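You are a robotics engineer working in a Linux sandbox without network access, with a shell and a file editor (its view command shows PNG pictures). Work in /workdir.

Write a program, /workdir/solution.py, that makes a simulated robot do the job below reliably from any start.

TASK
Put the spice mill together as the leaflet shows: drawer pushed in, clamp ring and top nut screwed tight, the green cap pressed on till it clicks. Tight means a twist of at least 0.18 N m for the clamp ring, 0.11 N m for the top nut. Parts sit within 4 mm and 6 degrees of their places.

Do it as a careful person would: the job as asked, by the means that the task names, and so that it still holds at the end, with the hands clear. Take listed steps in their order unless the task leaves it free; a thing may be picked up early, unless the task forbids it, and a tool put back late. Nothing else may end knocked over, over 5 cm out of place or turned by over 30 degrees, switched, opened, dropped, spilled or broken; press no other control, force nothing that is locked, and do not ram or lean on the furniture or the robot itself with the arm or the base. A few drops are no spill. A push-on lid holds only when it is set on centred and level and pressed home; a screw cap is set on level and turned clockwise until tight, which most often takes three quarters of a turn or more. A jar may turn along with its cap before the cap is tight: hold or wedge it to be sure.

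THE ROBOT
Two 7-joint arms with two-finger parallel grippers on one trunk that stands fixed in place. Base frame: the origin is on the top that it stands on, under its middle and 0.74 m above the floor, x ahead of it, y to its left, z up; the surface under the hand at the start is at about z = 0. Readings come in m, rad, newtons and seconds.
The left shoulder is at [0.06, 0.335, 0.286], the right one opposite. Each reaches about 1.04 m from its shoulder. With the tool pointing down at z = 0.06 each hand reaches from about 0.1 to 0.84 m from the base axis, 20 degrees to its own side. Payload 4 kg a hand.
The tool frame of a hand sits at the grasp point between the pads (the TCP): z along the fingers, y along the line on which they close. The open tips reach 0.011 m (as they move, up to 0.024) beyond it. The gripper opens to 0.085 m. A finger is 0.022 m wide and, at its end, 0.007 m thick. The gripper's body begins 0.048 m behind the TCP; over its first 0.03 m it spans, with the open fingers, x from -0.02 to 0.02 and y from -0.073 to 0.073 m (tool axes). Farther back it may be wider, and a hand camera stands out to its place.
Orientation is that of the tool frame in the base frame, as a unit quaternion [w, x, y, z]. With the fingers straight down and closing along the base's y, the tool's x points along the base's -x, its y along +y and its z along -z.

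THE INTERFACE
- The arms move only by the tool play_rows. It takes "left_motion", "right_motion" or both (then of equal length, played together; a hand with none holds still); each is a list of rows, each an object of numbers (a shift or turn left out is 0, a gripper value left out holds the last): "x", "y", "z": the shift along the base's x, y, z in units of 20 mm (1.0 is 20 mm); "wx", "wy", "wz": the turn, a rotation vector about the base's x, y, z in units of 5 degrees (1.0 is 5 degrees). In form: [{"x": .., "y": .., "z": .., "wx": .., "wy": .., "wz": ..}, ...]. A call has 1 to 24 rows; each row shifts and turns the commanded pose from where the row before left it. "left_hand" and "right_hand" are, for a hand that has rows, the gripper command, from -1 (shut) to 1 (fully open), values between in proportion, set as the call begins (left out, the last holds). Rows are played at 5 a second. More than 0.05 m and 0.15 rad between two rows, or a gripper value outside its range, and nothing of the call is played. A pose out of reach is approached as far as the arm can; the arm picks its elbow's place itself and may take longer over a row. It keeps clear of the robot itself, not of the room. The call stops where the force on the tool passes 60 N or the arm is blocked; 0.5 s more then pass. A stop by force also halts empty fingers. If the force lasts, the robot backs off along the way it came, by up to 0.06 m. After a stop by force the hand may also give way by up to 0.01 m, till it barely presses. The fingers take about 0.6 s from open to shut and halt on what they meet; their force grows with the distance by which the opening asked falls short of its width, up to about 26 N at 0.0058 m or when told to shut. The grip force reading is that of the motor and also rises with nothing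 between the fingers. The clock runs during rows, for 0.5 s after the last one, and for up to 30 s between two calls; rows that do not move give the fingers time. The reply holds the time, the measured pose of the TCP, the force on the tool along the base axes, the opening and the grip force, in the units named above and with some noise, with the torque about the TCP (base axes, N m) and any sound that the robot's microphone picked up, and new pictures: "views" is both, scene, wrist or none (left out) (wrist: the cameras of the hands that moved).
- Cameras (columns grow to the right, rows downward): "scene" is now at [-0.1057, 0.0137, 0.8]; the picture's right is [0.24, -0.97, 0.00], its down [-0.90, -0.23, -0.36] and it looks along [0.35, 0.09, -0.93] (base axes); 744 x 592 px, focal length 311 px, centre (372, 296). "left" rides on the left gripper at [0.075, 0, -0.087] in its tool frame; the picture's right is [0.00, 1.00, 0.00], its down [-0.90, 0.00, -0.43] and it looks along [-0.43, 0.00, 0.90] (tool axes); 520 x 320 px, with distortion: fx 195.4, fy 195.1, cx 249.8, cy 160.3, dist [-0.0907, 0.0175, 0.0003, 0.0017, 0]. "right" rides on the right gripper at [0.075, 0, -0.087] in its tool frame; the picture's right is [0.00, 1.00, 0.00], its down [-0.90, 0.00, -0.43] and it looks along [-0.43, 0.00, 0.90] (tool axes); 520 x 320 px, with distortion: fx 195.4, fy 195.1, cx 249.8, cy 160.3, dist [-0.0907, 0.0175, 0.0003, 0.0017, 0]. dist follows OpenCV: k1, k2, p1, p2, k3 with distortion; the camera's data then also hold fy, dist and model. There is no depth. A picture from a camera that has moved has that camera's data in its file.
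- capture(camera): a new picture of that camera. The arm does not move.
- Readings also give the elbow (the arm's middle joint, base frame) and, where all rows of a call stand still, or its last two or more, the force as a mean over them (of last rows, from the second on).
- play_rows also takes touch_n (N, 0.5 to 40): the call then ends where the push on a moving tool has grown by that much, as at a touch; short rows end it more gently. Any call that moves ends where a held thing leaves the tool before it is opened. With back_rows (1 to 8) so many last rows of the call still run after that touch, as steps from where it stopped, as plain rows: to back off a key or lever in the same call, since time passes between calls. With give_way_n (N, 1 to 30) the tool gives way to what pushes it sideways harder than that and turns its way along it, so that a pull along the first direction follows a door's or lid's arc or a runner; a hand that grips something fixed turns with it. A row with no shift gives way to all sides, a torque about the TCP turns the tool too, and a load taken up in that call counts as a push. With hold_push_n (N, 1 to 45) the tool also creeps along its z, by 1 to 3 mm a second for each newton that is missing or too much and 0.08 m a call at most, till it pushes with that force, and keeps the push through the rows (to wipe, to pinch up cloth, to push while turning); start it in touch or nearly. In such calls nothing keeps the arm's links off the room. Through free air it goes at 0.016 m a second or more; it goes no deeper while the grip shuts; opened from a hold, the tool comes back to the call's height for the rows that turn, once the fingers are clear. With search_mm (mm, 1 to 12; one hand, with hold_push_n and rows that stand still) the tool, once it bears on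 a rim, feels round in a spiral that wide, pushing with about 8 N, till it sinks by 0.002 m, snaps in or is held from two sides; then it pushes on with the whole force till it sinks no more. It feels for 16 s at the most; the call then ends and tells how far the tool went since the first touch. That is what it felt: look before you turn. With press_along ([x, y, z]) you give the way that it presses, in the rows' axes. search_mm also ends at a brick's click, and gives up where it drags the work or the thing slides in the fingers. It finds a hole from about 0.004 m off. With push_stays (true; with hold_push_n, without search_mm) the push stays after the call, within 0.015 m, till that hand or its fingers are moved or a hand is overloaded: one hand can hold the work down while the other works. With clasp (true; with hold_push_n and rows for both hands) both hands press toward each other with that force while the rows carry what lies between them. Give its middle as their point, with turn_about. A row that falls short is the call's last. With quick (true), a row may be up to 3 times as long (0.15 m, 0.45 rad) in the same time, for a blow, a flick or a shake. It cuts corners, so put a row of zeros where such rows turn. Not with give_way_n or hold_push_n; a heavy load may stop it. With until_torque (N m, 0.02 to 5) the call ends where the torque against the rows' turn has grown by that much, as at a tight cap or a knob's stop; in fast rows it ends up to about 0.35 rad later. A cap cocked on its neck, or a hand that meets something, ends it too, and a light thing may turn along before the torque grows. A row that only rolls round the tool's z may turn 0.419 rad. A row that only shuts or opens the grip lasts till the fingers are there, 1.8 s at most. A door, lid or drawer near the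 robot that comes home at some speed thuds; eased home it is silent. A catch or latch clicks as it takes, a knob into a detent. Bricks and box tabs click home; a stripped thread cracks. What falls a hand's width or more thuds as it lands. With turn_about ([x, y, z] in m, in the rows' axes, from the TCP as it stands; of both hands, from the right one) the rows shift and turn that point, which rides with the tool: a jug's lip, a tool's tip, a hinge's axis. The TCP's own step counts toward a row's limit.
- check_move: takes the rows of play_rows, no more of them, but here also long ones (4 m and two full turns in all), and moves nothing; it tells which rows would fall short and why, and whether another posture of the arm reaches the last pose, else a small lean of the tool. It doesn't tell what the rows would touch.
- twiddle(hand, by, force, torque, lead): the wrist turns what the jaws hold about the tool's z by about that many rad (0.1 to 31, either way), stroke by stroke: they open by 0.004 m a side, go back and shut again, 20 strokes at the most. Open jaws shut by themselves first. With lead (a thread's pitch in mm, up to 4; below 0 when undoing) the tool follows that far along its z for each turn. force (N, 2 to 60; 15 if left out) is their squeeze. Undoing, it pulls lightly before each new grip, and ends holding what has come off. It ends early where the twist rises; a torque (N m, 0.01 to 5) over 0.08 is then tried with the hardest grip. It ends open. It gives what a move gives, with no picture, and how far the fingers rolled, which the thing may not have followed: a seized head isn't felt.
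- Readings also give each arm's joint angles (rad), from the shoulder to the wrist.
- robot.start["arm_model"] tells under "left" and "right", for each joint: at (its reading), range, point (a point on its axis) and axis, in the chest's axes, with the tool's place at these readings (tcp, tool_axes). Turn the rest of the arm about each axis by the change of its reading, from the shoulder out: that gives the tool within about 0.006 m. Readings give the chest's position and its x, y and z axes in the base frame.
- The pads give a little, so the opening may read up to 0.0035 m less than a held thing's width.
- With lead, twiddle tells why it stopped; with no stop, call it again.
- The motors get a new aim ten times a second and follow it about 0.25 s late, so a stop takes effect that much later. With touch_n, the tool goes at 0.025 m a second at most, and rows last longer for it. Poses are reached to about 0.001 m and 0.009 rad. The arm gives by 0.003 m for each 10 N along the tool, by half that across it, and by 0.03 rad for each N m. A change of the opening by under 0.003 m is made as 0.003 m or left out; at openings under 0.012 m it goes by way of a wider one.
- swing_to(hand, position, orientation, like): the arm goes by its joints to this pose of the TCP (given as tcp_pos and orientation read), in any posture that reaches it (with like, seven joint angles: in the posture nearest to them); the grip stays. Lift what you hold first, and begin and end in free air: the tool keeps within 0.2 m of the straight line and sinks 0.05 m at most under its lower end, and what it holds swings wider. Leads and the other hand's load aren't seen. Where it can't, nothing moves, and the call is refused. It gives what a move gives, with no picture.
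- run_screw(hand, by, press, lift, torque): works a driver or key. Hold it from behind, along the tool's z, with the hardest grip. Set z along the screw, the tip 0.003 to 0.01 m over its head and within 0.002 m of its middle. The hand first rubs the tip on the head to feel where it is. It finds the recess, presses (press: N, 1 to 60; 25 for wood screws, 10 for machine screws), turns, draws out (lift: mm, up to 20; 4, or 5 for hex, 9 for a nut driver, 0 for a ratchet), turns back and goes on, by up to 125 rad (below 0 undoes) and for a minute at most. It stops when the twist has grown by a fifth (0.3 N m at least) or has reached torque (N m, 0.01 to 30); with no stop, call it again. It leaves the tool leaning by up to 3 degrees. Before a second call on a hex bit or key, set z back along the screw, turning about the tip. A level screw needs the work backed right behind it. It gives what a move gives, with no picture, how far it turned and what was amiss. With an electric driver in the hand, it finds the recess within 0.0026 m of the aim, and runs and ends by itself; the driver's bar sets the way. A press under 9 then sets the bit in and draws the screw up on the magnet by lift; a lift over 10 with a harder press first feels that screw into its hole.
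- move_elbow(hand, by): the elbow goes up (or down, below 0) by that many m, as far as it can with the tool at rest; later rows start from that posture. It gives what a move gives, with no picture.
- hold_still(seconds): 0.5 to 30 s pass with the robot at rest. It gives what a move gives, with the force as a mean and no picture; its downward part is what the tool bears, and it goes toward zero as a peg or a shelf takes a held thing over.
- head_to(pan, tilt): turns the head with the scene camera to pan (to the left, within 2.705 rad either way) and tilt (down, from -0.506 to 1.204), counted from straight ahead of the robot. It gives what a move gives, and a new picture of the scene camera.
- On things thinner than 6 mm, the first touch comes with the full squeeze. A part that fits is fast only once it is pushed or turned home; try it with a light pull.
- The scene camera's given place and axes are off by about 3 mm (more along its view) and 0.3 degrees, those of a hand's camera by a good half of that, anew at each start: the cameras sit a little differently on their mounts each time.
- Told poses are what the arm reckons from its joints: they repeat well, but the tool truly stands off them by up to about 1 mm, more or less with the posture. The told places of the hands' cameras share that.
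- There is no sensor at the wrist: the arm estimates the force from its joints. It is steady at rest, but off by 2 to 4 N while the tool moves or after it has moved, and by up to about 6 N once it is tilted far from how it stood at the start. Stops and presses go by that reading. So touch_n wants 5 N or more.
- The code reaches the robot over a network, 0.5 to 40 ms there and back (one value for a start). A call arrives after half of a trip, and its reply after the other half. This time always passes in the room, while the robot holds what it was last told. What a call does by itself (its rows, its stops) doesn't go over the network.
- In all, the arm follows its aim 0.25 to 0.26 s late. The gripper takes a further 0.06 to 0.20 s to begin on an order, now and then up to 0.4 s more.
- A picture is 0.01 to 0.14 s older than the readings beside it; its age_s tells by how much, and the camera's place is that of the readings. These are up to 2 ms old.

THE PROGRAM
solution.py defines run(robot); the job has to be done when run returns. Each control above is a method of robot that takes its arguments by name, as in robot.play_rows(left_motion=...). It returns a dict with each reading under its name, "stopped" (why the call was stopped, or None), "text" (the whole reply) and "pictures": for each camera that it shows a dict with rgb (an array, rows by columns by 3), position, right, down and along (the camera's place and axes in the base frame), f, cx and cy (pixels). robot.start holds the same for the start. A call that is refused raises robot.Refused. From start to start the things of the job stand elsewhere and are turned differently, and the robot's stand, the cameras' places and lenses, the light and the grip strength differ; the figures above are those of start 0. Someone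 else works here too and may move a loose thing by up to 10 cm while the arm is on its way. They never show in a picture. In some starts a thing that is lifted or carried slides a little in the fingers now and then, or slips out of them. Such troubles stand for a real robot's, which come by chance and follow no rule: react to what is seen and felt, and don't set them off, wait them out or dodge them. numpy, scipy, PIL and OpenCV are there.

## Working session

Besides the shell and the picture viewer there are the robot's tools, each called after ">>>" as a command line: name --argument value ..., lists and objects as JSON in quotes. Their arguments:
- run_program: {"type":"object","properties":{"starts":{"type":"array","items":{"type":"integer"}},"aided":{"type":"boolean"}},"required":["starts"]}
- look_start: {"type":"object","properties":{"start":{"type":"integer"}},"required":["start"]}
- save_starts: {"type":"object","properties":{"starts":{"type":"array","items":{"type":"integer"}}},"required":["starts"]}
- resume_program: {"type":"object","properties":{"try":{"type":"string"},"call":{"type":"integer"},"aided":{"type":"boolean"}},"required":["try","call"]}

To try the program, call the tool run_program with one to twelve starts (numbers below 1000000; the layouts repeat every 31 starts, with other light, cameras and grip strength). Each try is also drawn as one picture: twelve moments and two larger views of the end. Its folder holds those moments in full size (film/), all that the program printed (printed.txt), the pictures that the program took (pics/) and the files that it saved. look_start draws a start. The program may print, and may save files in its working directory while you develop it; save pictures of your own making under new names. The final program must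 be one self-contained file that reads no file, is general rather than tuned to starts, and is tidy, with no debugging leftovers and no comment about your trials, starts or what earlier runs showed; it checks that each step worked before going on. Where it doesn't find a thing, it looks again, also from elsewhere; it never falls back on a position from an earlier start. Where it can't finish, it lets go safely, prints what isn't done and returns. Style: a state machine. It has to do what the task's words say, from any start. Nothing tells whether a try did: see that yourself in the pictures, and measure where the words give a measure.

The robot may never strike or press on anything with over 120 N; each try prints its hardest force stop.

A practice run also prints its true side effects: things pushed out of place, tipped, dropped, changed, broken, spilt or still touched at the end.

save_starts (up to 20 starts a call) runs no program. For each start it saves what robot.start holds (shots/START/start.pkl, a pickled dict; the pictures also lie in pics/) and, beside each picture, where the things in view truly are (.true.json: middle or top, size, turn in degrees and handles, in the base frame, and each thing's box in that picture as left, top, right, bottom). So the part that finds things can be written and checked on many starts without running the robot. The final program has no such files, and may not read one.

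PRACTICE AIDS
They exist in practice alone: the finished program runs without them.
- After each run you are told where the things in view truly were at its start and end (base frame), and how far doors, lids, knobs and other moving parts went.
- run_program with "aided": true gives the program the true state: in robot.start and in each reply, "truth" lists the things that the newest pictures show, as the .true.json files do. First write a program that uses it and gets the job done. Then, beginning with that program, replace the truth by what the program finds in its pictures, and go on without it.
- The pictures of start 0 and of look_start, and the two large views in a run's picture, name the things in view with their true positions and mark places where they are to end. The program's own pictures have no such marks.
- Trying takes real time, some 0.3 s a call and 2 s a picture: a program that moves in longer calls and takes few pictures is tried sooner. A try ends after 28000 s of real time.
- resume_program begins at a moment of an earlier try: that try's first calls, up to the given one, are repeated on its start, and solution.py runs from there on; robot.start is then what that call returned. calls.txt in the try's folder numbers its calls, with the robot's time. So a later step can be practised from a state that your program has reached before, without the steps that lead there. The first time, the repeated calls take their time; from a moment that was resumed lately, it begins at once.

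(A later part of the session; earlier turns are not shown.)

```bash
cd /workdir; cat src/a_*.py src/b_*.py
```

```text
import copy
import functools
import itertools
from dataclasses import dataclass
from enum import Enum

import cv2
import numpy as np
from scipy import ndimage
from scipy.spatial.transform import Rotation

# ----------------------------------------------------------------------------
# Geometry
# ----------------------------------------------------------------------------

MM = 1e-3
EX, EY, EZ = np.eye(3)


def unit(v):
    v = np.asarray(v, float)
    return v / (np.linalg.norm(v, axis=-1, keepdims=True) + 1e-12)


def turn(vector):
    return Rotation.from_rotvec(np.array(vector, float)).as_matrix()


def about(axis, degrees):
    return turn(unit(axis) * np.radians(degrees))


def turn_between(start, end):
    """The rotation vector that takes one orientation to another."""
    return Rotation.from_matrix(end @ start.T).as_rotvec()


def angle(a, b):
    return float(np.degrees(np.arccos(np.clip(unit(a) @ unit(b), -1, 1))))


def wrap(degrees, period=360.0):
    return (degrees + period / 2) % period - period / 2


def heading(degrees):
    return about(EZ, degrees) @ EX


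def bearing(v):
    return float(np.degrees(np.arctan2(v[1], v[0])))


def frame(z, x):
    """The orientation with this z axis whose x axis lies nearest to x."""
    z = unit(z)
    x = np.asarray(x, float) - z * (z @ x)
    if np.linalg.norm(x) < 1e-6:
        return frame(z, np.roll(z, 1) + [0.1, 0.2, 0.3])
    x = unit(x)
    return np.column_stack([x, np.cross(z, x), z])


def swung(a, b):
    """The shortest rotation that takes direction a to direction b."""
    return turn(unit(np.cross(a, b)) * np.radians(angle(a, b)))


def level(v):
    return np.asarray(v) * [1, 1, 0]


def length(v):
    return float(np.linalg.norm(v))


class Pose:
    """A place and an orientation; `a @ b` chains poses, `a(points)` maps points."""

    def __init__(self, p=(0, 0, 0), R=None):
        self.p = np.array(p, float)
        self.R = np.eye(3) if R is None else np.array(R, float)

    def __matmul__(self, other):
        return Pose(self(other.p), self.R @ other.R)

    def __call__(self, points):
        return np.asarray(points) @ self.R.T + self.p

    @property
    def inv(self):
        return Pose(-self.p @ self.R, self.R.T)

    @property
    def z(self):
        return self.R[:, 2]

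    @property
    def yaw(self):
        return bearing(self.R[:, 0])

    @property
    def tilt(self):
        return angle(self.z, EZ)

    def shifted(self, shift):
        return Pose(self.p + shift, self.R)

    def turned(self, rotation, pivot):
        return Pose(rotation @ (self.p - pivot) + pivot, rotation @ self.R)


# ----------------------------------------------------------------------------
# Solids and the edges that a camera sees of them (sizes are given in mm)
# ----------------------------------------------------------------------------


def along_line(a, b, spacing):
    n = max(1, int(round(np.linalg.norm(b - a) / spacing)))
    points = a + np.outer((np.arange(n) + 0.5) / n, b - a)
    return points, np.tile(unit(b - a), (n, 1))


class Block:
    def __init__(self, xs, ys, zs):
        self.span = np.sort(np.array([xs, ys, zs], float)) * MM
        self.middle = self.span.mean(1)
        self.half = self.span[:, 1] - self.middle
        self.corners = np.array(list(itertools.product(*self.span)))
        self.lines = [(self.corners[i], self.corners[i | bit])
                      for bit in (1, 2, 4) for i in range(8) if not i & bit]

    def distance(self, points):
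        d = np.abs(points - self.middle) - self.half
        return np.maximum(np.maximum(d[..., 0], d[..., 1]), d[..., 2])

    def creases(self, spacing):
        return [along_line(a, b, spacing) for a, b in self.lines]

    def contours(self, eye, spacing):
        return []


class Lathe:
    """A turned solid, from its anticlockwise outline of (radius, height)."""

    CELL = 0.25 * MM

    def __init__(self, outline, at=(0, 0, 0), axis=EZ):
        self.outline = np.array(outline, float) * MM
        self.pose = Pose(np.array(at) * MM, frame(axis, EX))
        self.back = self.pose.inv
        self.origin = np.array([0, self.outline[:, 1].min() - 4 * MM])
        cells = (self.outline - self.origin) / self.CELL
        size = cells.max(0).astype(int) + 17
        filled = np.zeros(size[::-1], np.uint8)
        cv2.fillPoly(filled, [np.round(cells).astype(np.int32)], 1)
        self.field = self.CELL * (ndimage.distance_transform_edt(1 - filled)
                                  - np.maximum(ndimage.distance_transform_edt(filled) - 1, 0))

    def distance(self, points):
        local = self.back(points)
        r = np.hypot(local[..., 0], local[..., 1]) / self.CELL
        z = (local[..., 2] - self.origin[1]) / self.CELL
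        j = np.clip(r + 0.5, 0, self.field.shape[1] - 1).astype(int)
        i = np.clip(z + 0.5, 0, self.field.shape[0] - 1).astype(int)
        return self.field[i, j] + self.CELL * np.maximum(np.hypot(r - j, z - i) - 1, 0)

    def creases(self, spacing):
        rings = []
        for r, z in self.outline[self.outline[:, 0] > 0]:
            a = np.linspace(0, 2 * np.pi, max(6, int(2 * np.pi * r / spacing)), endpoint=False)
            c, s = np.cos(a), np.sin(a)
            rings.append((self.pose(np.column_stack([r * c, r * s, z + 0 * a])),
                          np.column_stack([-s, c, 0 * a]) @ self.pose.R.T))
        return rings

    def contours(self, eye, spacing):
        eye = self.back(eye)
        far, towards = np.hypot(eye[0], eye[1]) + 1e-9, np.arctan2(eye[1], eye[0])
        lines = []
        for (r0, z0), (r1, z1) in zip(self.outline, np.roll(self.outline, -1, 0)):
            if z1 - z0 < 1.5 * MM:
                continue
            cosine = (r0 + (r1 - r0) / (z1 - z0) * (eye[2] - z0)) / far
            if abs(cosine) < 1:
                for a in towards + np.arccos(cosine) * np.array([-1, 1]):
                    ends = self.pose([[r * np.cos(a), r * np.sin(a), z] for r, z in ((r0, z0), (r1, z1))])
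                    lines.append(along_line(*ends, spacing))
        return lines


class Shape:
    """A rigid thing made of solids."""

    def __init__(self, *solids):
        self.solids = solids
        self.crease_cache = {}
        self.points = self.creases(4 * MM)[0]
        self.low, self.high = self.points.min(0), self.points.max(0)
        self.middle = (self.low + self.high) / 2
        self.radius = float(np.linalg.norm(self.points - self.middle, axis=1).max())

    def distance(self, points):
        return np.min([solid.distance(points) for solid in self.solids], axis=0)

    def gap(self, points, most):
        """The least distance to these points, as far as it is under `most`."""
        near = points[((points > self.low - most) & (points < self.high + most)).all(1)]
        return min(most, self.distance(near).min()) if len(near) else most

    def creases(self, spacing):
        if spacing not in self.crease_cache:
            pieces = [piece for solid in self.solids for piece in solid.creases(spacing)]
            self.crease_cache[spacing] = [np.vstack(part) for part in zip(*pieces)]
        return self.crease_cache[spacing]

    def hides(self, points, eye):
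        """Which points, in its own frame, this thing covers as seen from the eye."""
        rays = unit(eye - points)
        nearest = np.einsum('ij,ij->i', self.middle - points, rays)
        miss = np.linalg.norm(points + rays * nearest[:, None] - self.middle, axis=1)
        gone = np.maximum(nearest - self.radius, 0.6 * MM)
        hidden = np.zeros(len(points), bool)
        live = np.flatnonzero(miss < self.radius)
        steps = np.arange(8)
        stride = np.full(len(points), 0.5 * MM)
        while len(live):
            t = gone[live, None] + stride[live, None] * steps
            depth = self.distance(points[live, None] + t[..., None] * rays[live, None])
            hidden[live] = (depth < -0.2 * MM).any(1)
            gone[live] = t[:, -1] + np.maximum(depth[:, -1], stride[live])
            stride[live] = np.minimum(stride[live] * 2, 3 * MM)
            live = live[~hidden[live] & (gone[live] < nearest[live] + self.radius)]
        return hidden

    def edges(self, eye, spacing):
        """Points and tangents, in its own frame, of the edges in sight from the eye."""
        spacing = 2.0 ** (round(2 * np.log2(spacing)) / 2)
        pieces = [self.creases(spacing)] + [c for s in self.solids for c in s.contours(eye, spacing)]
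        points, tangents = (np.vstack(part) for part in zip(*pieces))
        seen = ~self.hides(points, eye)
        return points[seen], tangents[seen]


def gap_between(shape, pose, other, other_pose, most):
    relation = other_pose.inv @ pose
    middle = relation(shape.middle)
    if length(middle - np.clip(middle, other.low, other.high)) > shape.radius + most:
        return most
    return min(other.gap(relation(shape.points), most), shape.gap(relation.inv(other.points), most))


# ----------------------------------------------------------------------------
# The mill's parts, each with its origin under its axis
# ----------------------------------------------------------------------------


def ring(bore, radius, height):
    return Shape(Lathe([(bore, 0), (radius, 0), (radius, height), (bore, height)]))


BOX = Shape(Block((-64, 64), (-64, 64), (0, 8)), Block((-60, 60), (-60, 60), (52, 66)),
            Block((-54, -43.5), (-54, 54), (8, 52)), Block((43.5, 54), (-54, 54), (8, 52)),
            Block((-54, 54), (44, 54), (8, 52)),
            Lathe([(18.8, 66), (21.7, 66), (21.7, 82), (18.8, 82)]))
DRAWER = Shape(Block((-49, 49), (-40, -33.6), (0, 40)), Block((-36.5, 36.5), (-33.6, 55.7), (0, 4)),
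               Block((-41.2, -36.5), (-33.6, 60.5), (0, 36)), Block((36.5, 41.2), (-33.6, 60.5), (0, 36)),
               Block((-41.2, 41.2), (55.7, 60.5), (0, 36)),
               Lathe([(0, 0), (3.5, 0), (3.5, 10.5), (8.4, 10.5), (8.4, 19.5), (0, 19.5)], (0, -40, 21), -EY))
BURR = ring(14.2, 17.6, 22)
CLAMP = Shape(Lathe([(23, 0), (27, 0), (27, 16), (15, 16), (15, 12), (23, 12)]))
SPINDLE = Shape(Lathe([(0, 0), (2.8, 0), (2.8, 10), (11.5, 10), (11.5, 14), (7, 32), (5.5, 32), (5.5, 104),
                       (3.9, 104), (3.9, 117), (3, 117), (3, 131), (0, 131)]))
HOPPER = Shape(Lathe([(28, 0), (30.6, 0), (30.6, 6.5), (47, 37.5), (47, 46), (44.2, 46), (44.2, 37),
                      (15.3, 7.7), (15.3, 6), (28, 6)]))
LID = Shape(Lathe([(5.9, 0), (43, 0), (43, 6), (48, 6), (48, 10), (14, 10), (14, 24), (5.9, 24)]))
WASHER = ring(6.4, 11.8, 8)
CRANK = Shape(Lathe([(4.1, 0), (11.1, 0), (11.1, 11), (4.1, 11)]), Block((8, 55), (-7.1, 7.1), (0, 5.2)),
              Lathe([(0, 0), (11, 0), (11, 10), (3.4, 10), (3.4, 45.5), (0, 45.5)], (62, 0, 0)))
COLLAR = ring(3.9, 9.9, 8)
NUT = Shape(Lathe([(3, 0), (13.6, 0), (13.6, 15), (11.5, 17), (0, 17), (0, 12), (3, 12)]))
KNOB = ring(4.2, 12.9, 26)
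CAP = Shape(Lathe([(3.3, 0), (7.9, 0), (7.9, 10), (5, 13), (0, 13), (0, 9), (3.3, 9)]))
PIN = np.array([62, 0, 0]) * MM
CRANK_WITH_KNOB = Shape(*CRANK.solids, Lathe([(0, 11), (12.9, 11), (12.9, 37), (0, 37)], PIN / MM))
HOLDER = ring(9, 15, 20)
BOARD = Shape(Block((-140, 140), (-420, 420), (0, 12)))
BOARD_TOP = BOARD.high[2]
LEAFLET = Shape(Block((-3, 0), (-210, 210), (0, 300)))
SPINDLE_IN_HOLDER = Shape(*SPINDLE.solids, *HOLDER.solids)


@dataclass(frozen=True)
class Colour:
    """Against the board's white: the logs of red over green and of green over blue, and how much darker."""
    red: float = 0.02
    yellow: float = 0.0
    dark: float = 0.0


WALNUT, BRASS = Colour(0.27, 0.16), Colour(0.24, 0.68)


@dataclass(frozen=True)
class Handle:
    """A stretch of a part that the pads can take, between two heights (mm).

    It is round, or with `wall` a wall whose faces look that way (degrees).
    """
    width: float
    low: float
    high: float
    at: tuple = (0, 0)
    wall: float = None

    def point(self, height):
        return np.array([*self.at, height]) * MM


@dataclass(eq=False)
class Part:
    """A part of the mill: `seat` is its place in the box's frame (mm), `tumbles` the tilts it may fall into."""
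    name: str
    shape: Shape
    colour: Colour
    handles: list
    seat: tuple = (0, 0, 0)
    tumbles: tuple = ()
    round: bool = True
    spare_handles: int = 0
    pose: Pose = None
    fitted: bool = False
    screwed: float = 0.0

    @property
    def reversible(self):
        return self.tumbles == (90,)

    @property
    def middle(self):
        return self.pose(self.shape.middle)

    @property
    def fitting_handles(self):
        return self.handles[:len(self.handles) - self.spare_handles]


def mill_parts():
    """The parts in the leaflet's order."""
    rim = [Handle(2.8, 38, 46, tuple(45.6 * heading(a)[:2]), a) for a in range(0, 360, 15)]
    walls = [Handle(6.4, 31, 40, (0, -36.8), 90), Handle(4.7, 20, 36, (0, 58.1), 90),
             Handle(4.7, 20, 36, (38.8, 5), 0), Handle(4.7, 20, 36, (-38.8, 5), 0)]
    hub_and_pin = [Handle(22.5, 1.5, 11, wall=90), Handle(7, 22, 46, (62, 0))]
    return [
        Part('box', BOX, WALNUT, [Handle(45, 68, 82)], round=False),
        Part('drawer', DRAWER, Colour(0.21, 0.38), walls, (0, -20.4, 10), (90, 180, 270), False, spare_handles=3),
        Part('burr ring', BURR, Colour(dark=0.3), [Handle(36, 8, 22)], (0, 0, 66), (90,)),
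        Part('clamp ring', CLAMP, Colour(dark=0.6), [Handle(54, 2, 16)], (0, 0, 76), (90, 180)),
        Part('spindle', SPINDLE, Colour(dark=0.2), [Handle(11, 80, 104)], (0, 0, 54), (94,)),
        Part('hopper', HOPPER, Colour(0.33, 1.0), rim, (0, 0, 86), (66, 180)),
        Part('lid', LID, WALNUT, [Handle(28, 12, 24)], (0, 0, 126), (158, 180)),
        Part('thrust washer', WASHER, Colour(-0.3, -0.44), [Handle(24, 1.2, 8)], (0, 0, 150), (90,)),
        Part('crank', CRANK, Colour(0.65, 0.04), hub_and_pin, (0, 0, 158), (95, 265), False, spare_handles=1),
        Part('lock collar', COLLAR, BRASS, [Handle(20, 1.2, 8)], (0, 0, 171), (90,)),
        Part('top nut', NUT, Colour(dark=1.0), [Handle(28, 1.5, 15)], (0, 0, 179), (90, 180)),
        Part('knob', KNOB, Colour(0.16, 0.3), [Handle(26, 8, 26)], (62, 0, 169), (90,)),
        Part('cap', CAP, Colour(-0.44, 0.42), [Handle(16, 1.5, 10)], (62, 0, 196), (90, 135, 180)),
    ]
```

```bash
cd /workdir; cat src/c_*.py src/d_*.py 2>/dev/null; cat src/e_*.py
```

```text
# ----------------------------------------------------------------------------
# Pictures and fitting shapes to them
# ----------------------------------------------------------------------------

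INDEPENDENT_EDGES = 60
GAMMA = 2.2


def edge_directions(rgb):
    """A picture's gradients as doubled angles, with a length of nearly 1 on a clear edge."""
    gx, gy = (cv2.Sobel(rgb, cv2.CV_32F, *d, scale=1 / 8) for d in ((1, 0), (0, 1)))
    xx, yy, xy = (gx * gx).sum(2), (gy * gy).sum(2), (gx * gy).sum(2)
    return np.dstack([xx - yy, 2 * xy]) / (xx + yy + (0.05 * (rgb.mean(2) + 25)) ** 2)[..., None]


class View:
    """A picture with its camera's pose, and the things known to be in its way."""

    def __init__(self, picture, camera=None):
        self.light = cv2.GaussianBlur(np.asarray(picture['rgb'], np.float32) ** GAMMA, (0, 0), 0.6)
        self.rgb = self.light ** (1 / GAMMA)
        self.size = np.array(self.rgb.shape[1::-1])
        self.camera = camera or told_camera(picture)
        self.focal = np.array([picture['f'], picture.get('fy', picture['f'])])
        self.centre = np.array([picture['cx'], picture['cy']])
        self.dist = np.asarray(picture.get('dist', np.zeros(5)), float)
        self.clear = np.ones(self.rgb.shape[:2], bool)
        self.screens = []
        self.tool = None
        self.white = None
        self.likenesses = {}
        self.directions = edge_directions(self.rgb)

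    def pixels(self, points):
        local = (np.asarray(points) - self.camera.p) @ self.camera.R
        depth = np.maximum(local[..., 2], 1e-4)
        x, y = np.clip(local[..., 0] / depth, -3, 3), np.clip(local[..., 1] / depth, -3, 3)
        k1, k2, p1, p2, k3 = self.dist
        r2 = x * x + y * y
        scale = 1 + r2 * (k1 + r2 * (k2 + r2 * k3))
        bent = np.stack([x * scale + 2 * p1 * x * y + p2 * (r2 + 2 * x * x),
                         y * scale + p1 * (r2 + 2 * y * y) + 2 * p2 * x * y], -1)
        return bent * self.focal + self.centre

    def covered(self, bodies):
        """The pixels that these convex bodies, each given by its corners, cover."""
        covered = np.zeros(self.clear.shape, np.uint8)
        for corners in bodies:
            ahead = corners[(corners - self.camera.p) @ self.camera.z > 0.01]
            if len(ahead) > 2:
                cv2.fillConvexPoly(covered, cv2.convexHull(np.round(self.pixels(ahead)).astype(np.int32)), 1)
        return cv2.dilate(covered, np.ones((3, 3), np.uint8)) > 0

    def masked(self, bodies):
        """This picture without what the bodies cover."""
        view = copy.copy(self)
        view.clear, view.screens = self.clear & ~self.covered(bodies), []
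        return view

    def shows(self, uv, border=2):
        inside = ((uv >= border) & (uv <= self.size - 1 - border)).all(-1)
        return inside & self.lookup(self.clear, uv)

    def lookup(self, image, uv):
        cell = np.clip(uv + 0.5, 0, self.size - 1).astype(int)
        return image[cell[..., 1], cell[..., 0]]

    @staticmethod
    def sample(image, uv):
        uv = np.asarray(uv, np.float32)
        return cv2.remap(image, uv[..., 0], uv[..., 1], cv2.INTER_LINEAR, borderMode=cv2.BORDER_REPLICATE)

    def metres_per_pixel(self, point):
        return float(np.linalg.norm(point - self.camera.p) / self.focal[0])

    def unscreened(self, points):
        free = np.ones(len(points), bool)
        for shape, pose in self.screens:
            back = pose.inv
            free &= ~shape.hides(back(points), back(self.camera.p))
        return free

    def edges(self, shape, pose, pitch=2.5):
        """The shape's edges that this picture should show, about `pitch` pixels apart."""
        middle = pose(shape.middle)
        spacing = max(pitch * self.metres_per_pixel(middle), shape.radius / 30)
        points, tangents = shape.edges(pose.inv(self.camera.p), spacing)
        placed = pose(points)
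        keep = self.shows(self.pixels(placed)) & self.unscreened(placed)
        return points[keep], tangents[keep]

    def normals(self, points, tangents):
        uv = self.pixels(points)
        run = unit(self.pixels(points + 0.1 * MM * tangents) - uv)
        return uv, np.column_stack([-run[:, 1], run[:, 0]])

    def nearest_edges(self, uv, normals, reach):
        """For each pixel, how far along its normal the likeliest edge lies, and how clear it is."""
        offsets = np.arange(-np.ceil(2 * reach) - 1.5, np.ceil(2 * reach) + 1.6, 0.5)
        line = uv[:, None] + offsets[:, None] * normals[:, None]
        side = np.column_stack([normals[:, 1], -normals[:, 0]])[:, None]
        light = sum(self.sample(self.light, line + k * side) for k in (-1, 0, 1)) / 3
        tone = light ** (1 / GAMMA)
        slope = np.linalg.norm(light[:, 2:] - light[:, :-2], axis=2)
        contrast = np.linalg.norm(tone[:, 2:] - tone[:, :-2], axis=2) / (tone[:, 1:-1].mean(2) + 40)
        before, here, after = slope[:, :-2], slope[:, 1:-1], slope[:, 2:]
        clarity = contrast[:, 1:-1] ** 2 / (contrast[:, 1:-1] ** 2 + 0.06 ** 2)
        clarity *= (here >= before) & (here > after)
        places = offsets[2:-2] + 0.25 * (after - before) / np.maximum(2 * here - before - after, 1e-6)
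        best = np.argmax(clarity * np.exp(-0.5 * (offsets[2:-2] / reach) ** 2), axis=1)
        rows = np.arange(len(uv))
        return np.where(clarity[rows, best] > 0, places[rows, best], 0), clarity[rows, best]

    def agreement(self, uv, normals):
        """How well the picture's gradients line up with these normals, from -1 to 1."""
        found = self.lookup(self.directions, uv)
        nx, ny = normals[..., 0], normals[..., 1]
        return found[..., 0] * (nx * nx - ny * ny) + found[..., 1] * 2 * nx * ny

    def matches(self, colour):
        """For each pixel, how like this colour it is, from 0 to 1."""
        tone = np.log((self.rgb + 8) / (self.white + 8))
        chroma, wanted = tone[..., :2] - tone[..., 1:], np.array([colour.red, colour.yellow])
        strength = np.clip(chroma @ wanted / (wanted @ wanted), 0.6, 1.5)
        leeway = 0.04 + 0.12 * length(wanted) + 0.05 * np.clip(-tone[..., 1], 0, 1.5)
        like = np.exp(-0.5 * (np.linalg.norm(chroma - strength[..., None] * wanted, axis=2) / leeway) ** 2)
        return (like * np.clip(-tone[..., 1] / colour.dark, 0, 1) ** 2 if colour.dark else like).astype(np.float32)

    def likeness(self, colour):
        """For each pixel, how much of this colour there is within two pixels of it; any colour will do for None."""
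        if colour not in self.likenesses:
            like = cv2.medianBlur(self.matches(colour), 3) if colour else np.ones(self.clear.shape, np.float32)
            self.likenesses[colour] = cv2.dilate(like, cv2.getStructuringElement(cv2.MORPH_ELLIPSE, (5, 5)))
        return self.likenesses[colour]

    def nearness(self, uv):
        """For each pixel, how near it is to one of these, from 0 to 1."""
        blank = np.ones(self.clear.shape, np.uint8)
        blank[tuple(np.round(uv[self.shows(uv)]).astype(int).T[::-1])] = 0
        return np.exp(-0.5 * (np.minimum(cv2.distanceTransform(blank, cv2.DIST_L2, 3), 9) / 1.8) ** 2)


def told_camera(picture):
    axes = np.column_stack([picture['right'], picture['down'], picture['along']])
    return Pose(picture['position'], Rotation.from_matrix(axes).as_matrix())


def freedom(shift, degrees, axes=None):
    """How far a fit may stray: mm along and degrees about each of these axes."""
    axes = np.eye(3) if axes is None else axes
    spread = np.concatenate([np.broadcast_to(shift, 3) * MM, np.radians(np.broadcast_to(degrees, 3))])
    return np.kron(np.eye(2), axes.T) / spread[:, None]


@dataclass
class Fit:
    pose: Pose
    support: float = 0.0
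    samples: int = 0


def fit_shape(shape, guess, views, prior, reaches=(3, 2, 1.2, 0.8), carriers=None):
    """Pulls a shape's edges onto those in the views, held back by the prior.

    With carriers, the pose is counted from each view's own carrier (the hand that holds the thing).
    """
    pose, support, count = guess, 0.0, 0
    carriers = carriers or [Pose()] * len(views)
    for stage, reach in enumerate(reaches):
        if stage % 2 == 0:
            edges = [view.edges(shape, carrier @ pose) for view, carrier in zip(views, carriers)]
        middle = pose(shape.middle)
        rows, gaps, weights, shares = [], [], [], []
        for view, carrier, (points, tangents) in zip(views, carriers, edges):
            if len(points) < 4:
                continue
            placed = carrier(pose(points))
            uv, normals = view.normals(placed, tangents @ (carrier.R @ pose.R).T)
            gap, clarity = view.nearest_edges(uv, normals, reach)
            pull = np.column_stack([((view.pixels(placed + 0.1 * MM * axis) - uv) * normals).sum(1)
                                    for axis in carrier.R.T]) / (0.1 * MM)
            rows.append(np.hstack([pull, np.cross(pose(points) - middle, pull)]))
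            gaps.append(gap)
            weights.append(clarity)
            shares.append(np.full(len(gap), min(1, INDEPENDENT_EDGES / len(gap))))
        if not rows:
            return Fit(guess)
        rows, gaps, weights = np.vstack(rows), np.concatenate(gaps), np.concatenate(weights)
        strayed = np.concatenate([middle - guess(shape.middle), turn_between(guess.R, pose.R)])
        step = np.zeros(6)
        for _ in range(4):
            trust = np.concatenate(shares) * weights / (1 + ((gaps - rows @ step) / (0.6 * reach)) ** 2) ** 2
            step = np.linalg.solve(rows.T @ (rows * trust[:, None]) + prior.T @ prior,
                                   rows.T @ (trust * gaps) - prior.T @ prior @ strayed)
        pose = pose.turned(turn(step[3:]), middle).shifted(step[:3])
        support, count = float(np.mean(weights * np.exp(-0.5 * ((gaps - rows @ step) / 0.7) ** 2))), len(gaps)
    return Fit(pose, support, count)


def grid(step, *reaches):
    """Shifts (m) on a grid of this step that reaches so many mm either way along each axis."""
    return np.array(list(itertools.product(*(np.arange(-(r // step), r // step + 0.5) * step for r in reaches)))) * MM


def sweep(shape, views, pose, shifts, colour=None):
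    """How well the pictures' edges agree with a shape's at each of these shifts from a pose."""
    middle = pose(shape.middle)
    total, count = 0.0, 1e-9
    for view in views:
        spacing = max(3 * view.metres_per_pixel(middle), shape.radius / 12)
        points, tangents = shape.edges(pose.inv(view.camera.p), spacing)
        placed = pose(points)
        normals = view.normals(placed, tangents @ pose.R.T)[1]
        uv = view.pixels(placed + shifts[:, None])
        seen = view.shows(uv) & view.unscreened(placed)
        weight = seen * view.lookup(view.likeness(colour), uv)
        total = total + (view.agreement(uv, normals) * weight).sum(1)
        count = count + 0.7 * seen.sum(1) + 0.4 * len(points)
    return total / count


def find_shape(shape, view, poses, shifts, prior, carrier=Pose(), tries=4):
    """Sweeps a shape over all these poses and shifts, and gives the best fit from the likeliest of them."""
    scores = np.array([sweep(shape, [view], carrier @ pose, shifts @ carrier.R.T) for pose in poses])
    fits = []
    for _ in range(tries):
        i, j = np.unravel_index(np.argmax(scores), scores.shape)
        fits.append(fit_shape(shape, poses[i].shifted(shifts[j]), [view], prior, (2, 1.5, 1.2, 0.8), [carrier]))
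        scores[max(0, i - 1):i + 2, np.linalg.norm(shifts - shifts[j], axis=1) < 2.5 * MM] = -np.inf
    return max(fits, key=lambda fit: fit.support * fit.samples / (fit.samples + 15))


# ----------------------------------------------------------------------------
# The arms
# ----------------------------------------------------------------------------

UPPER_ARM, FOREARM, WRIST_TO_TCP = 0.421, 0.314, 0.3095
WIDEST = 0.085
MOUNT = Pose([0.075, 0, -0.087], frame([-0.43, 0, 0.9], EY))
OUT_OF_REACH = 'a pose was out of reach'


def tip_reach(opening):
    """How far the fingertips stand beyond the TCP at this opening."""
    return np.sqrt(0.05715 ** 2 - (opening / 2 - 0.0055) ** 2) - 0.0326


@functools.lru_cache(maxsize=None)
def gripper_shape(millimetres):
    half, tip = millimetres / 2, tip_reach(millimetres * MM) / MM
    blocks = [Block((-22, 22), (-38, 38), (-90, -56)), Block((-42, 42), (-42, 42), (-330, -92)),
              Block((42, 92), (-16, 16), (-112, -73))]
    for side in (1, -1):
        blocks += [Block((-11, 11), (side * half, side * (half + 7)), (tip - 37.5, tip)),
                   Block((-9, 9), (side * (half + 7), side * (half + 14)), (tip - 38, tip - 5)),
                   Block((-20, 20), (side * (half / 2 + 5), side * (half + 31)), (-50, tip - 38)),
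                   Block((-20, 20), (side * 8, side * max(half + 31, 62)), (-92, -50))]
    return Shape(*blocks)


def gripper(opening):
    """The hand with its wrist and camera, in the tool's frame."""
    return gripper_shape(int(round(min(opening, WIDEST) / MM)))


class Hand:
    """One arm: its latest readings, the pose that it was told, and what it can reach."""

    def __init__(self, name, start):
        self.name = name
        self.side = 1 if name == 'left' else -1
        self.shoulder = np.add(start['arm_model'][name]['point'][1], start['chest position'])
        self.mount = MOUNT
        self.white = None
        self.load = None
        self.read(start)
        self.aim, self.sure = self.pose, True

    def read(self, reply):
        w, x, y, z = reply[self.name + '_orientation']
        self.pose = Pose(reply[self.name + '_tcp_pos'], Rotation.from_quat([x, y, z, w]).as_matrix())
        self.force = np.array(reply[self.name + '_contact_force'])
        self.moment = np.array(reply[self.name + '_moment'])
        self.opening = reply[self.name + '_opening']
        self.joints = np.array(reply[self.name + '_joint angles'])
        self.elbow = np.array(reply[self.name + '_elbow'])

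    def posture(self, p, z):
        """Elbow, wrist and the elbow's axis for a tool at p pointing along z, with the elbow up."""
        wrist = p - WRIST_TO_TCP * z
        span = np.linalg.norm(wrist - self.shoulder)
        out = (wrist - self.shoulder) / span
        hinge = unit(np.cross(EZ, out))
        run = (UPPER_ARM ** 2 - FOREARM ** 2 + span ** 2) / (2 * span)
        rise = np.sqrt(max(UPPER_ARM ** 2 - run ** 2, 0))
        return self.shoulder + run * out + rise * np.cross(out, hinge), wrist, hinge

    def unrolled(self, p, z):
        """The tool's orientation with the wrist in the middle of its roll."""
        elbow, wrist, hinge = self.posture(p, z)
        y = -swung(wrist - elbow, z) @ hinge
        return np.column_stack([np.cross(y, z), y, z])

    def roll(self, pose):
        return bearing(self.unrolled(pose.p, pose.z).T @ pose.R[:, 0])

    def plain_joints(self, pose):
        """About the joint angles that reach a pose with the elbow up."""
        elbow, wrist, hinge = self.posture(pose.p, pose.z)
        upper, fore = elbow - self.shoulder, wrist - elbow
        return np.radians([-self.side * bearing(wrist - self.shoulder), 90 - bearing([upper @ np.cross(hinge, EZ), upper[2]]),
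                           0, angle(upper, fore), 0, angle(fore, pose.z), self.side * self.roll(pose)])

    def strain(self, pose, roll=True):
        """How near a pose is to the arm's limits: 0 is easy, over 1 is out of reach."""
        elbow, wrist, hinge = self.posture(pose.p, pose.z)
        span = np.linalg.norm(wrist - self.shoulder)
        outward = wrist - self.shoulder
        if np.hypot(*outward[:2]) < 0.12 or abs(bearing(outward)) > 125:
            return 2.0
        return max(0.0, (0.30 - span) / 0.047, (span - 0.64) / 0.07,
                   (angle(wrist - elbow, pose.z) - 90) / 20, (abs(self.roll(pose)) - 100) / 42 if roll else 0)

    def straight(self, start, end, stride=0.045, sweep=0.14):
        """Poses on the straight way from start to end, one for each row."""
        spin = turn_between(start.R, end.R)
        n = int(np.ceil(max(np.linalg.norm(end.p - start.p) / stride, np.linalg.norm(spin) / sweep, 1e-3)))
        return [Pose(start.p + (end.p - start.p) * k / n, turn(spin * k / n) @ start.R) for k in range(1, n + 1)]

    def across(self, start, end):
        """Poses from start to end that go round the shoulder and keep the wrist within its roll."""
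        joint = self.side * np.degrees(self.joints[6])
        first = self.roll(start)
        if abs(first) > 145:
            first = joint + wrap(first - joint)
        last = self.roll(end)
        lean = turn_between(np.eye(3), swung(start.z, end.z))
        gaps = [np.hypot(*(pose.p - WRIST_TO_TCP * pose.z - self.shoulder)[:2]) for pose in (start, end)]

        def at(s):
            z = turn(lean * s) @ start.z
            p = start.p + (end.p - start.p) * s
            outward = (p - WRIST_TO_TCP * z - self.shoulder) * [1, 1, 0]
            p = p + unit(outward) * max(0.0, min(*gaps, 0.27) - np.linalg.norm(outward))
            return Pose(p, self.unrolled(p, z) @ about(EZ, first + (last - first) * s))

        for n in itertools.count(len(self.straight(start, end))):
            way = [start] + [at(k / n) for k in range(1, n + 1)]
            if all(np.linalg.norm(b.p - a.p) < 0.048 and np.linalg.norm(turn_between(a.R, b.R)) < 0.147
                   for a, b in zip(way, way[1:])):
                return way[1:]


class Rig:
    """The robot's two arms and its cameras."""

    def __init__(self, robot):
        self.robot = robot
        self.left, self.right = self.hands = Hand('left', robot.start), Hand('right', robot.start)
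        self.reply = robot.start
        self.middle = (self.left.shoulder + self.right.shoulder) / 2
        self.snaps = 0

    def other(self, hand):
        return self.right if hand is self.left else self.left

    def take(self, reply):
        self.reply = reply
        self.snaps += 'snap' in reply['text']
        for hand in self.hands:
            hand.read(reply)
        return reply

    def play(self, ways, grips=None, **options):
        """Takes each hand through its list of poses; gives the reason if it was stopped."""
        count = max(len(way) for way in ways.values())
        for first in range(0, count, 24):
            call = dict(options)
            for hand, way in ways.items():
                rows = []
                for k in range(first, min(first + 24, count)):
                    pose = way[min(k, len(way) - 1)]
                    step = np.concatenate([(pose.p - hand.aim.p) / 0.02,
                                           turn_between(hand.aim.R, pose.R) / np.radians(5)])
                    rows.append(dict(zip(('x', 'y', 'z', 'wx', 'wy', 'wz'), np.round(step, 6).tolist())))
                    hand.aim = pose
                call[hand.name + '_motion'] = rows
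                if grips and grips.get(hand) is not None and first == 0:
                    call[hand.name + '_hand'] = float(np.clip(2 * grips[hand] / WIDEST - 1, -1, 1))
            reply = self.take(self.robot.play_rows(**call))
            stopped = reply['stopped'] or (OUT_OF_REACH if 'out of reach' in reply['text'] else None)
            yielding = 'hold_push_n' in options or 'give_way_n' in options
            for hand in ways:
                if stopped or yielding:
                    hand.aim, hand.sure = hand.pose, False
            if stopped:
                return stopped
        return None

    def move(self, hand, pose, grip=None, stride=0.045, sweep=0.14, **options):
        return self.play({hand: hand.straight(hand.aim, pose, stride, sweep)}, {hand: grip}, **options)

    def touch(self, hand, goal, force, stride=0.005):
        """Goes straight toward the goal till the push grows by this force; gives the reason of any other stop."""
        start, way = hand.aim, unit(goal.p - hand.aim.p)
        stopped = self.move(hand, goal, stride=stride, touch_n=force)
        if stopped and 'as much as was asked' in stopped:
            hand.aim = Pose(start.p + way * (way @ (hand.pose.p - start.p)), goal.R)
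            return None
        return stopped

    def swing(self, hand, pose):
        x, y, z, w = Rotation.from_matrix(pose.R).as_quat()
        reply = self.take(self.robot.swing_to(hand=hand.name, position=pose.p.tolist(), orientation=[w, x, y, z],
                                              like=hand.plain_joints(pose).tolist()))
        hand.aim, hand.sure = (hand.pose, False) if reply['stopped'] else (pose, True)
        return reply['stopped']

    def twiddle(self, hand, **options):
        reply = self.take(self.robot.twiddle(hand=hand.name, **options))
        hand.aim, hand.sure = hand.pose, False
        return reply

    def grip(self, hand, opening):
        return self.play({hand: [hand.aim]}, {hand: opening})

    def look(self, hand):
        """A picture from a hand's camera, with the hand's own fingers masked."""
        picture = self.take(self.robot.play_rows(**{hand.name + '_motion': [{}]}, views='wrist'))['pictures'][hand.name]
        tool = Pose(hand.pose.p, told_camera(picture).R @ MOUNT.R.T)
        view = View(picture, tool @ hand.mount)
        view.tool, view.white = tool, hand.white
        return view.masked([tool(block.corners) for block in gripper(hand.opening).solids if block.span[2, 1] > -0.065])

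    def overview(self, pan):
        """A picture from the head's camera, turned by so many degrees."""
        return View(self.take(self.robot.head_to(pan=float(np.radians(pan)), tilt=1.2))['pictures']['scene'])
```

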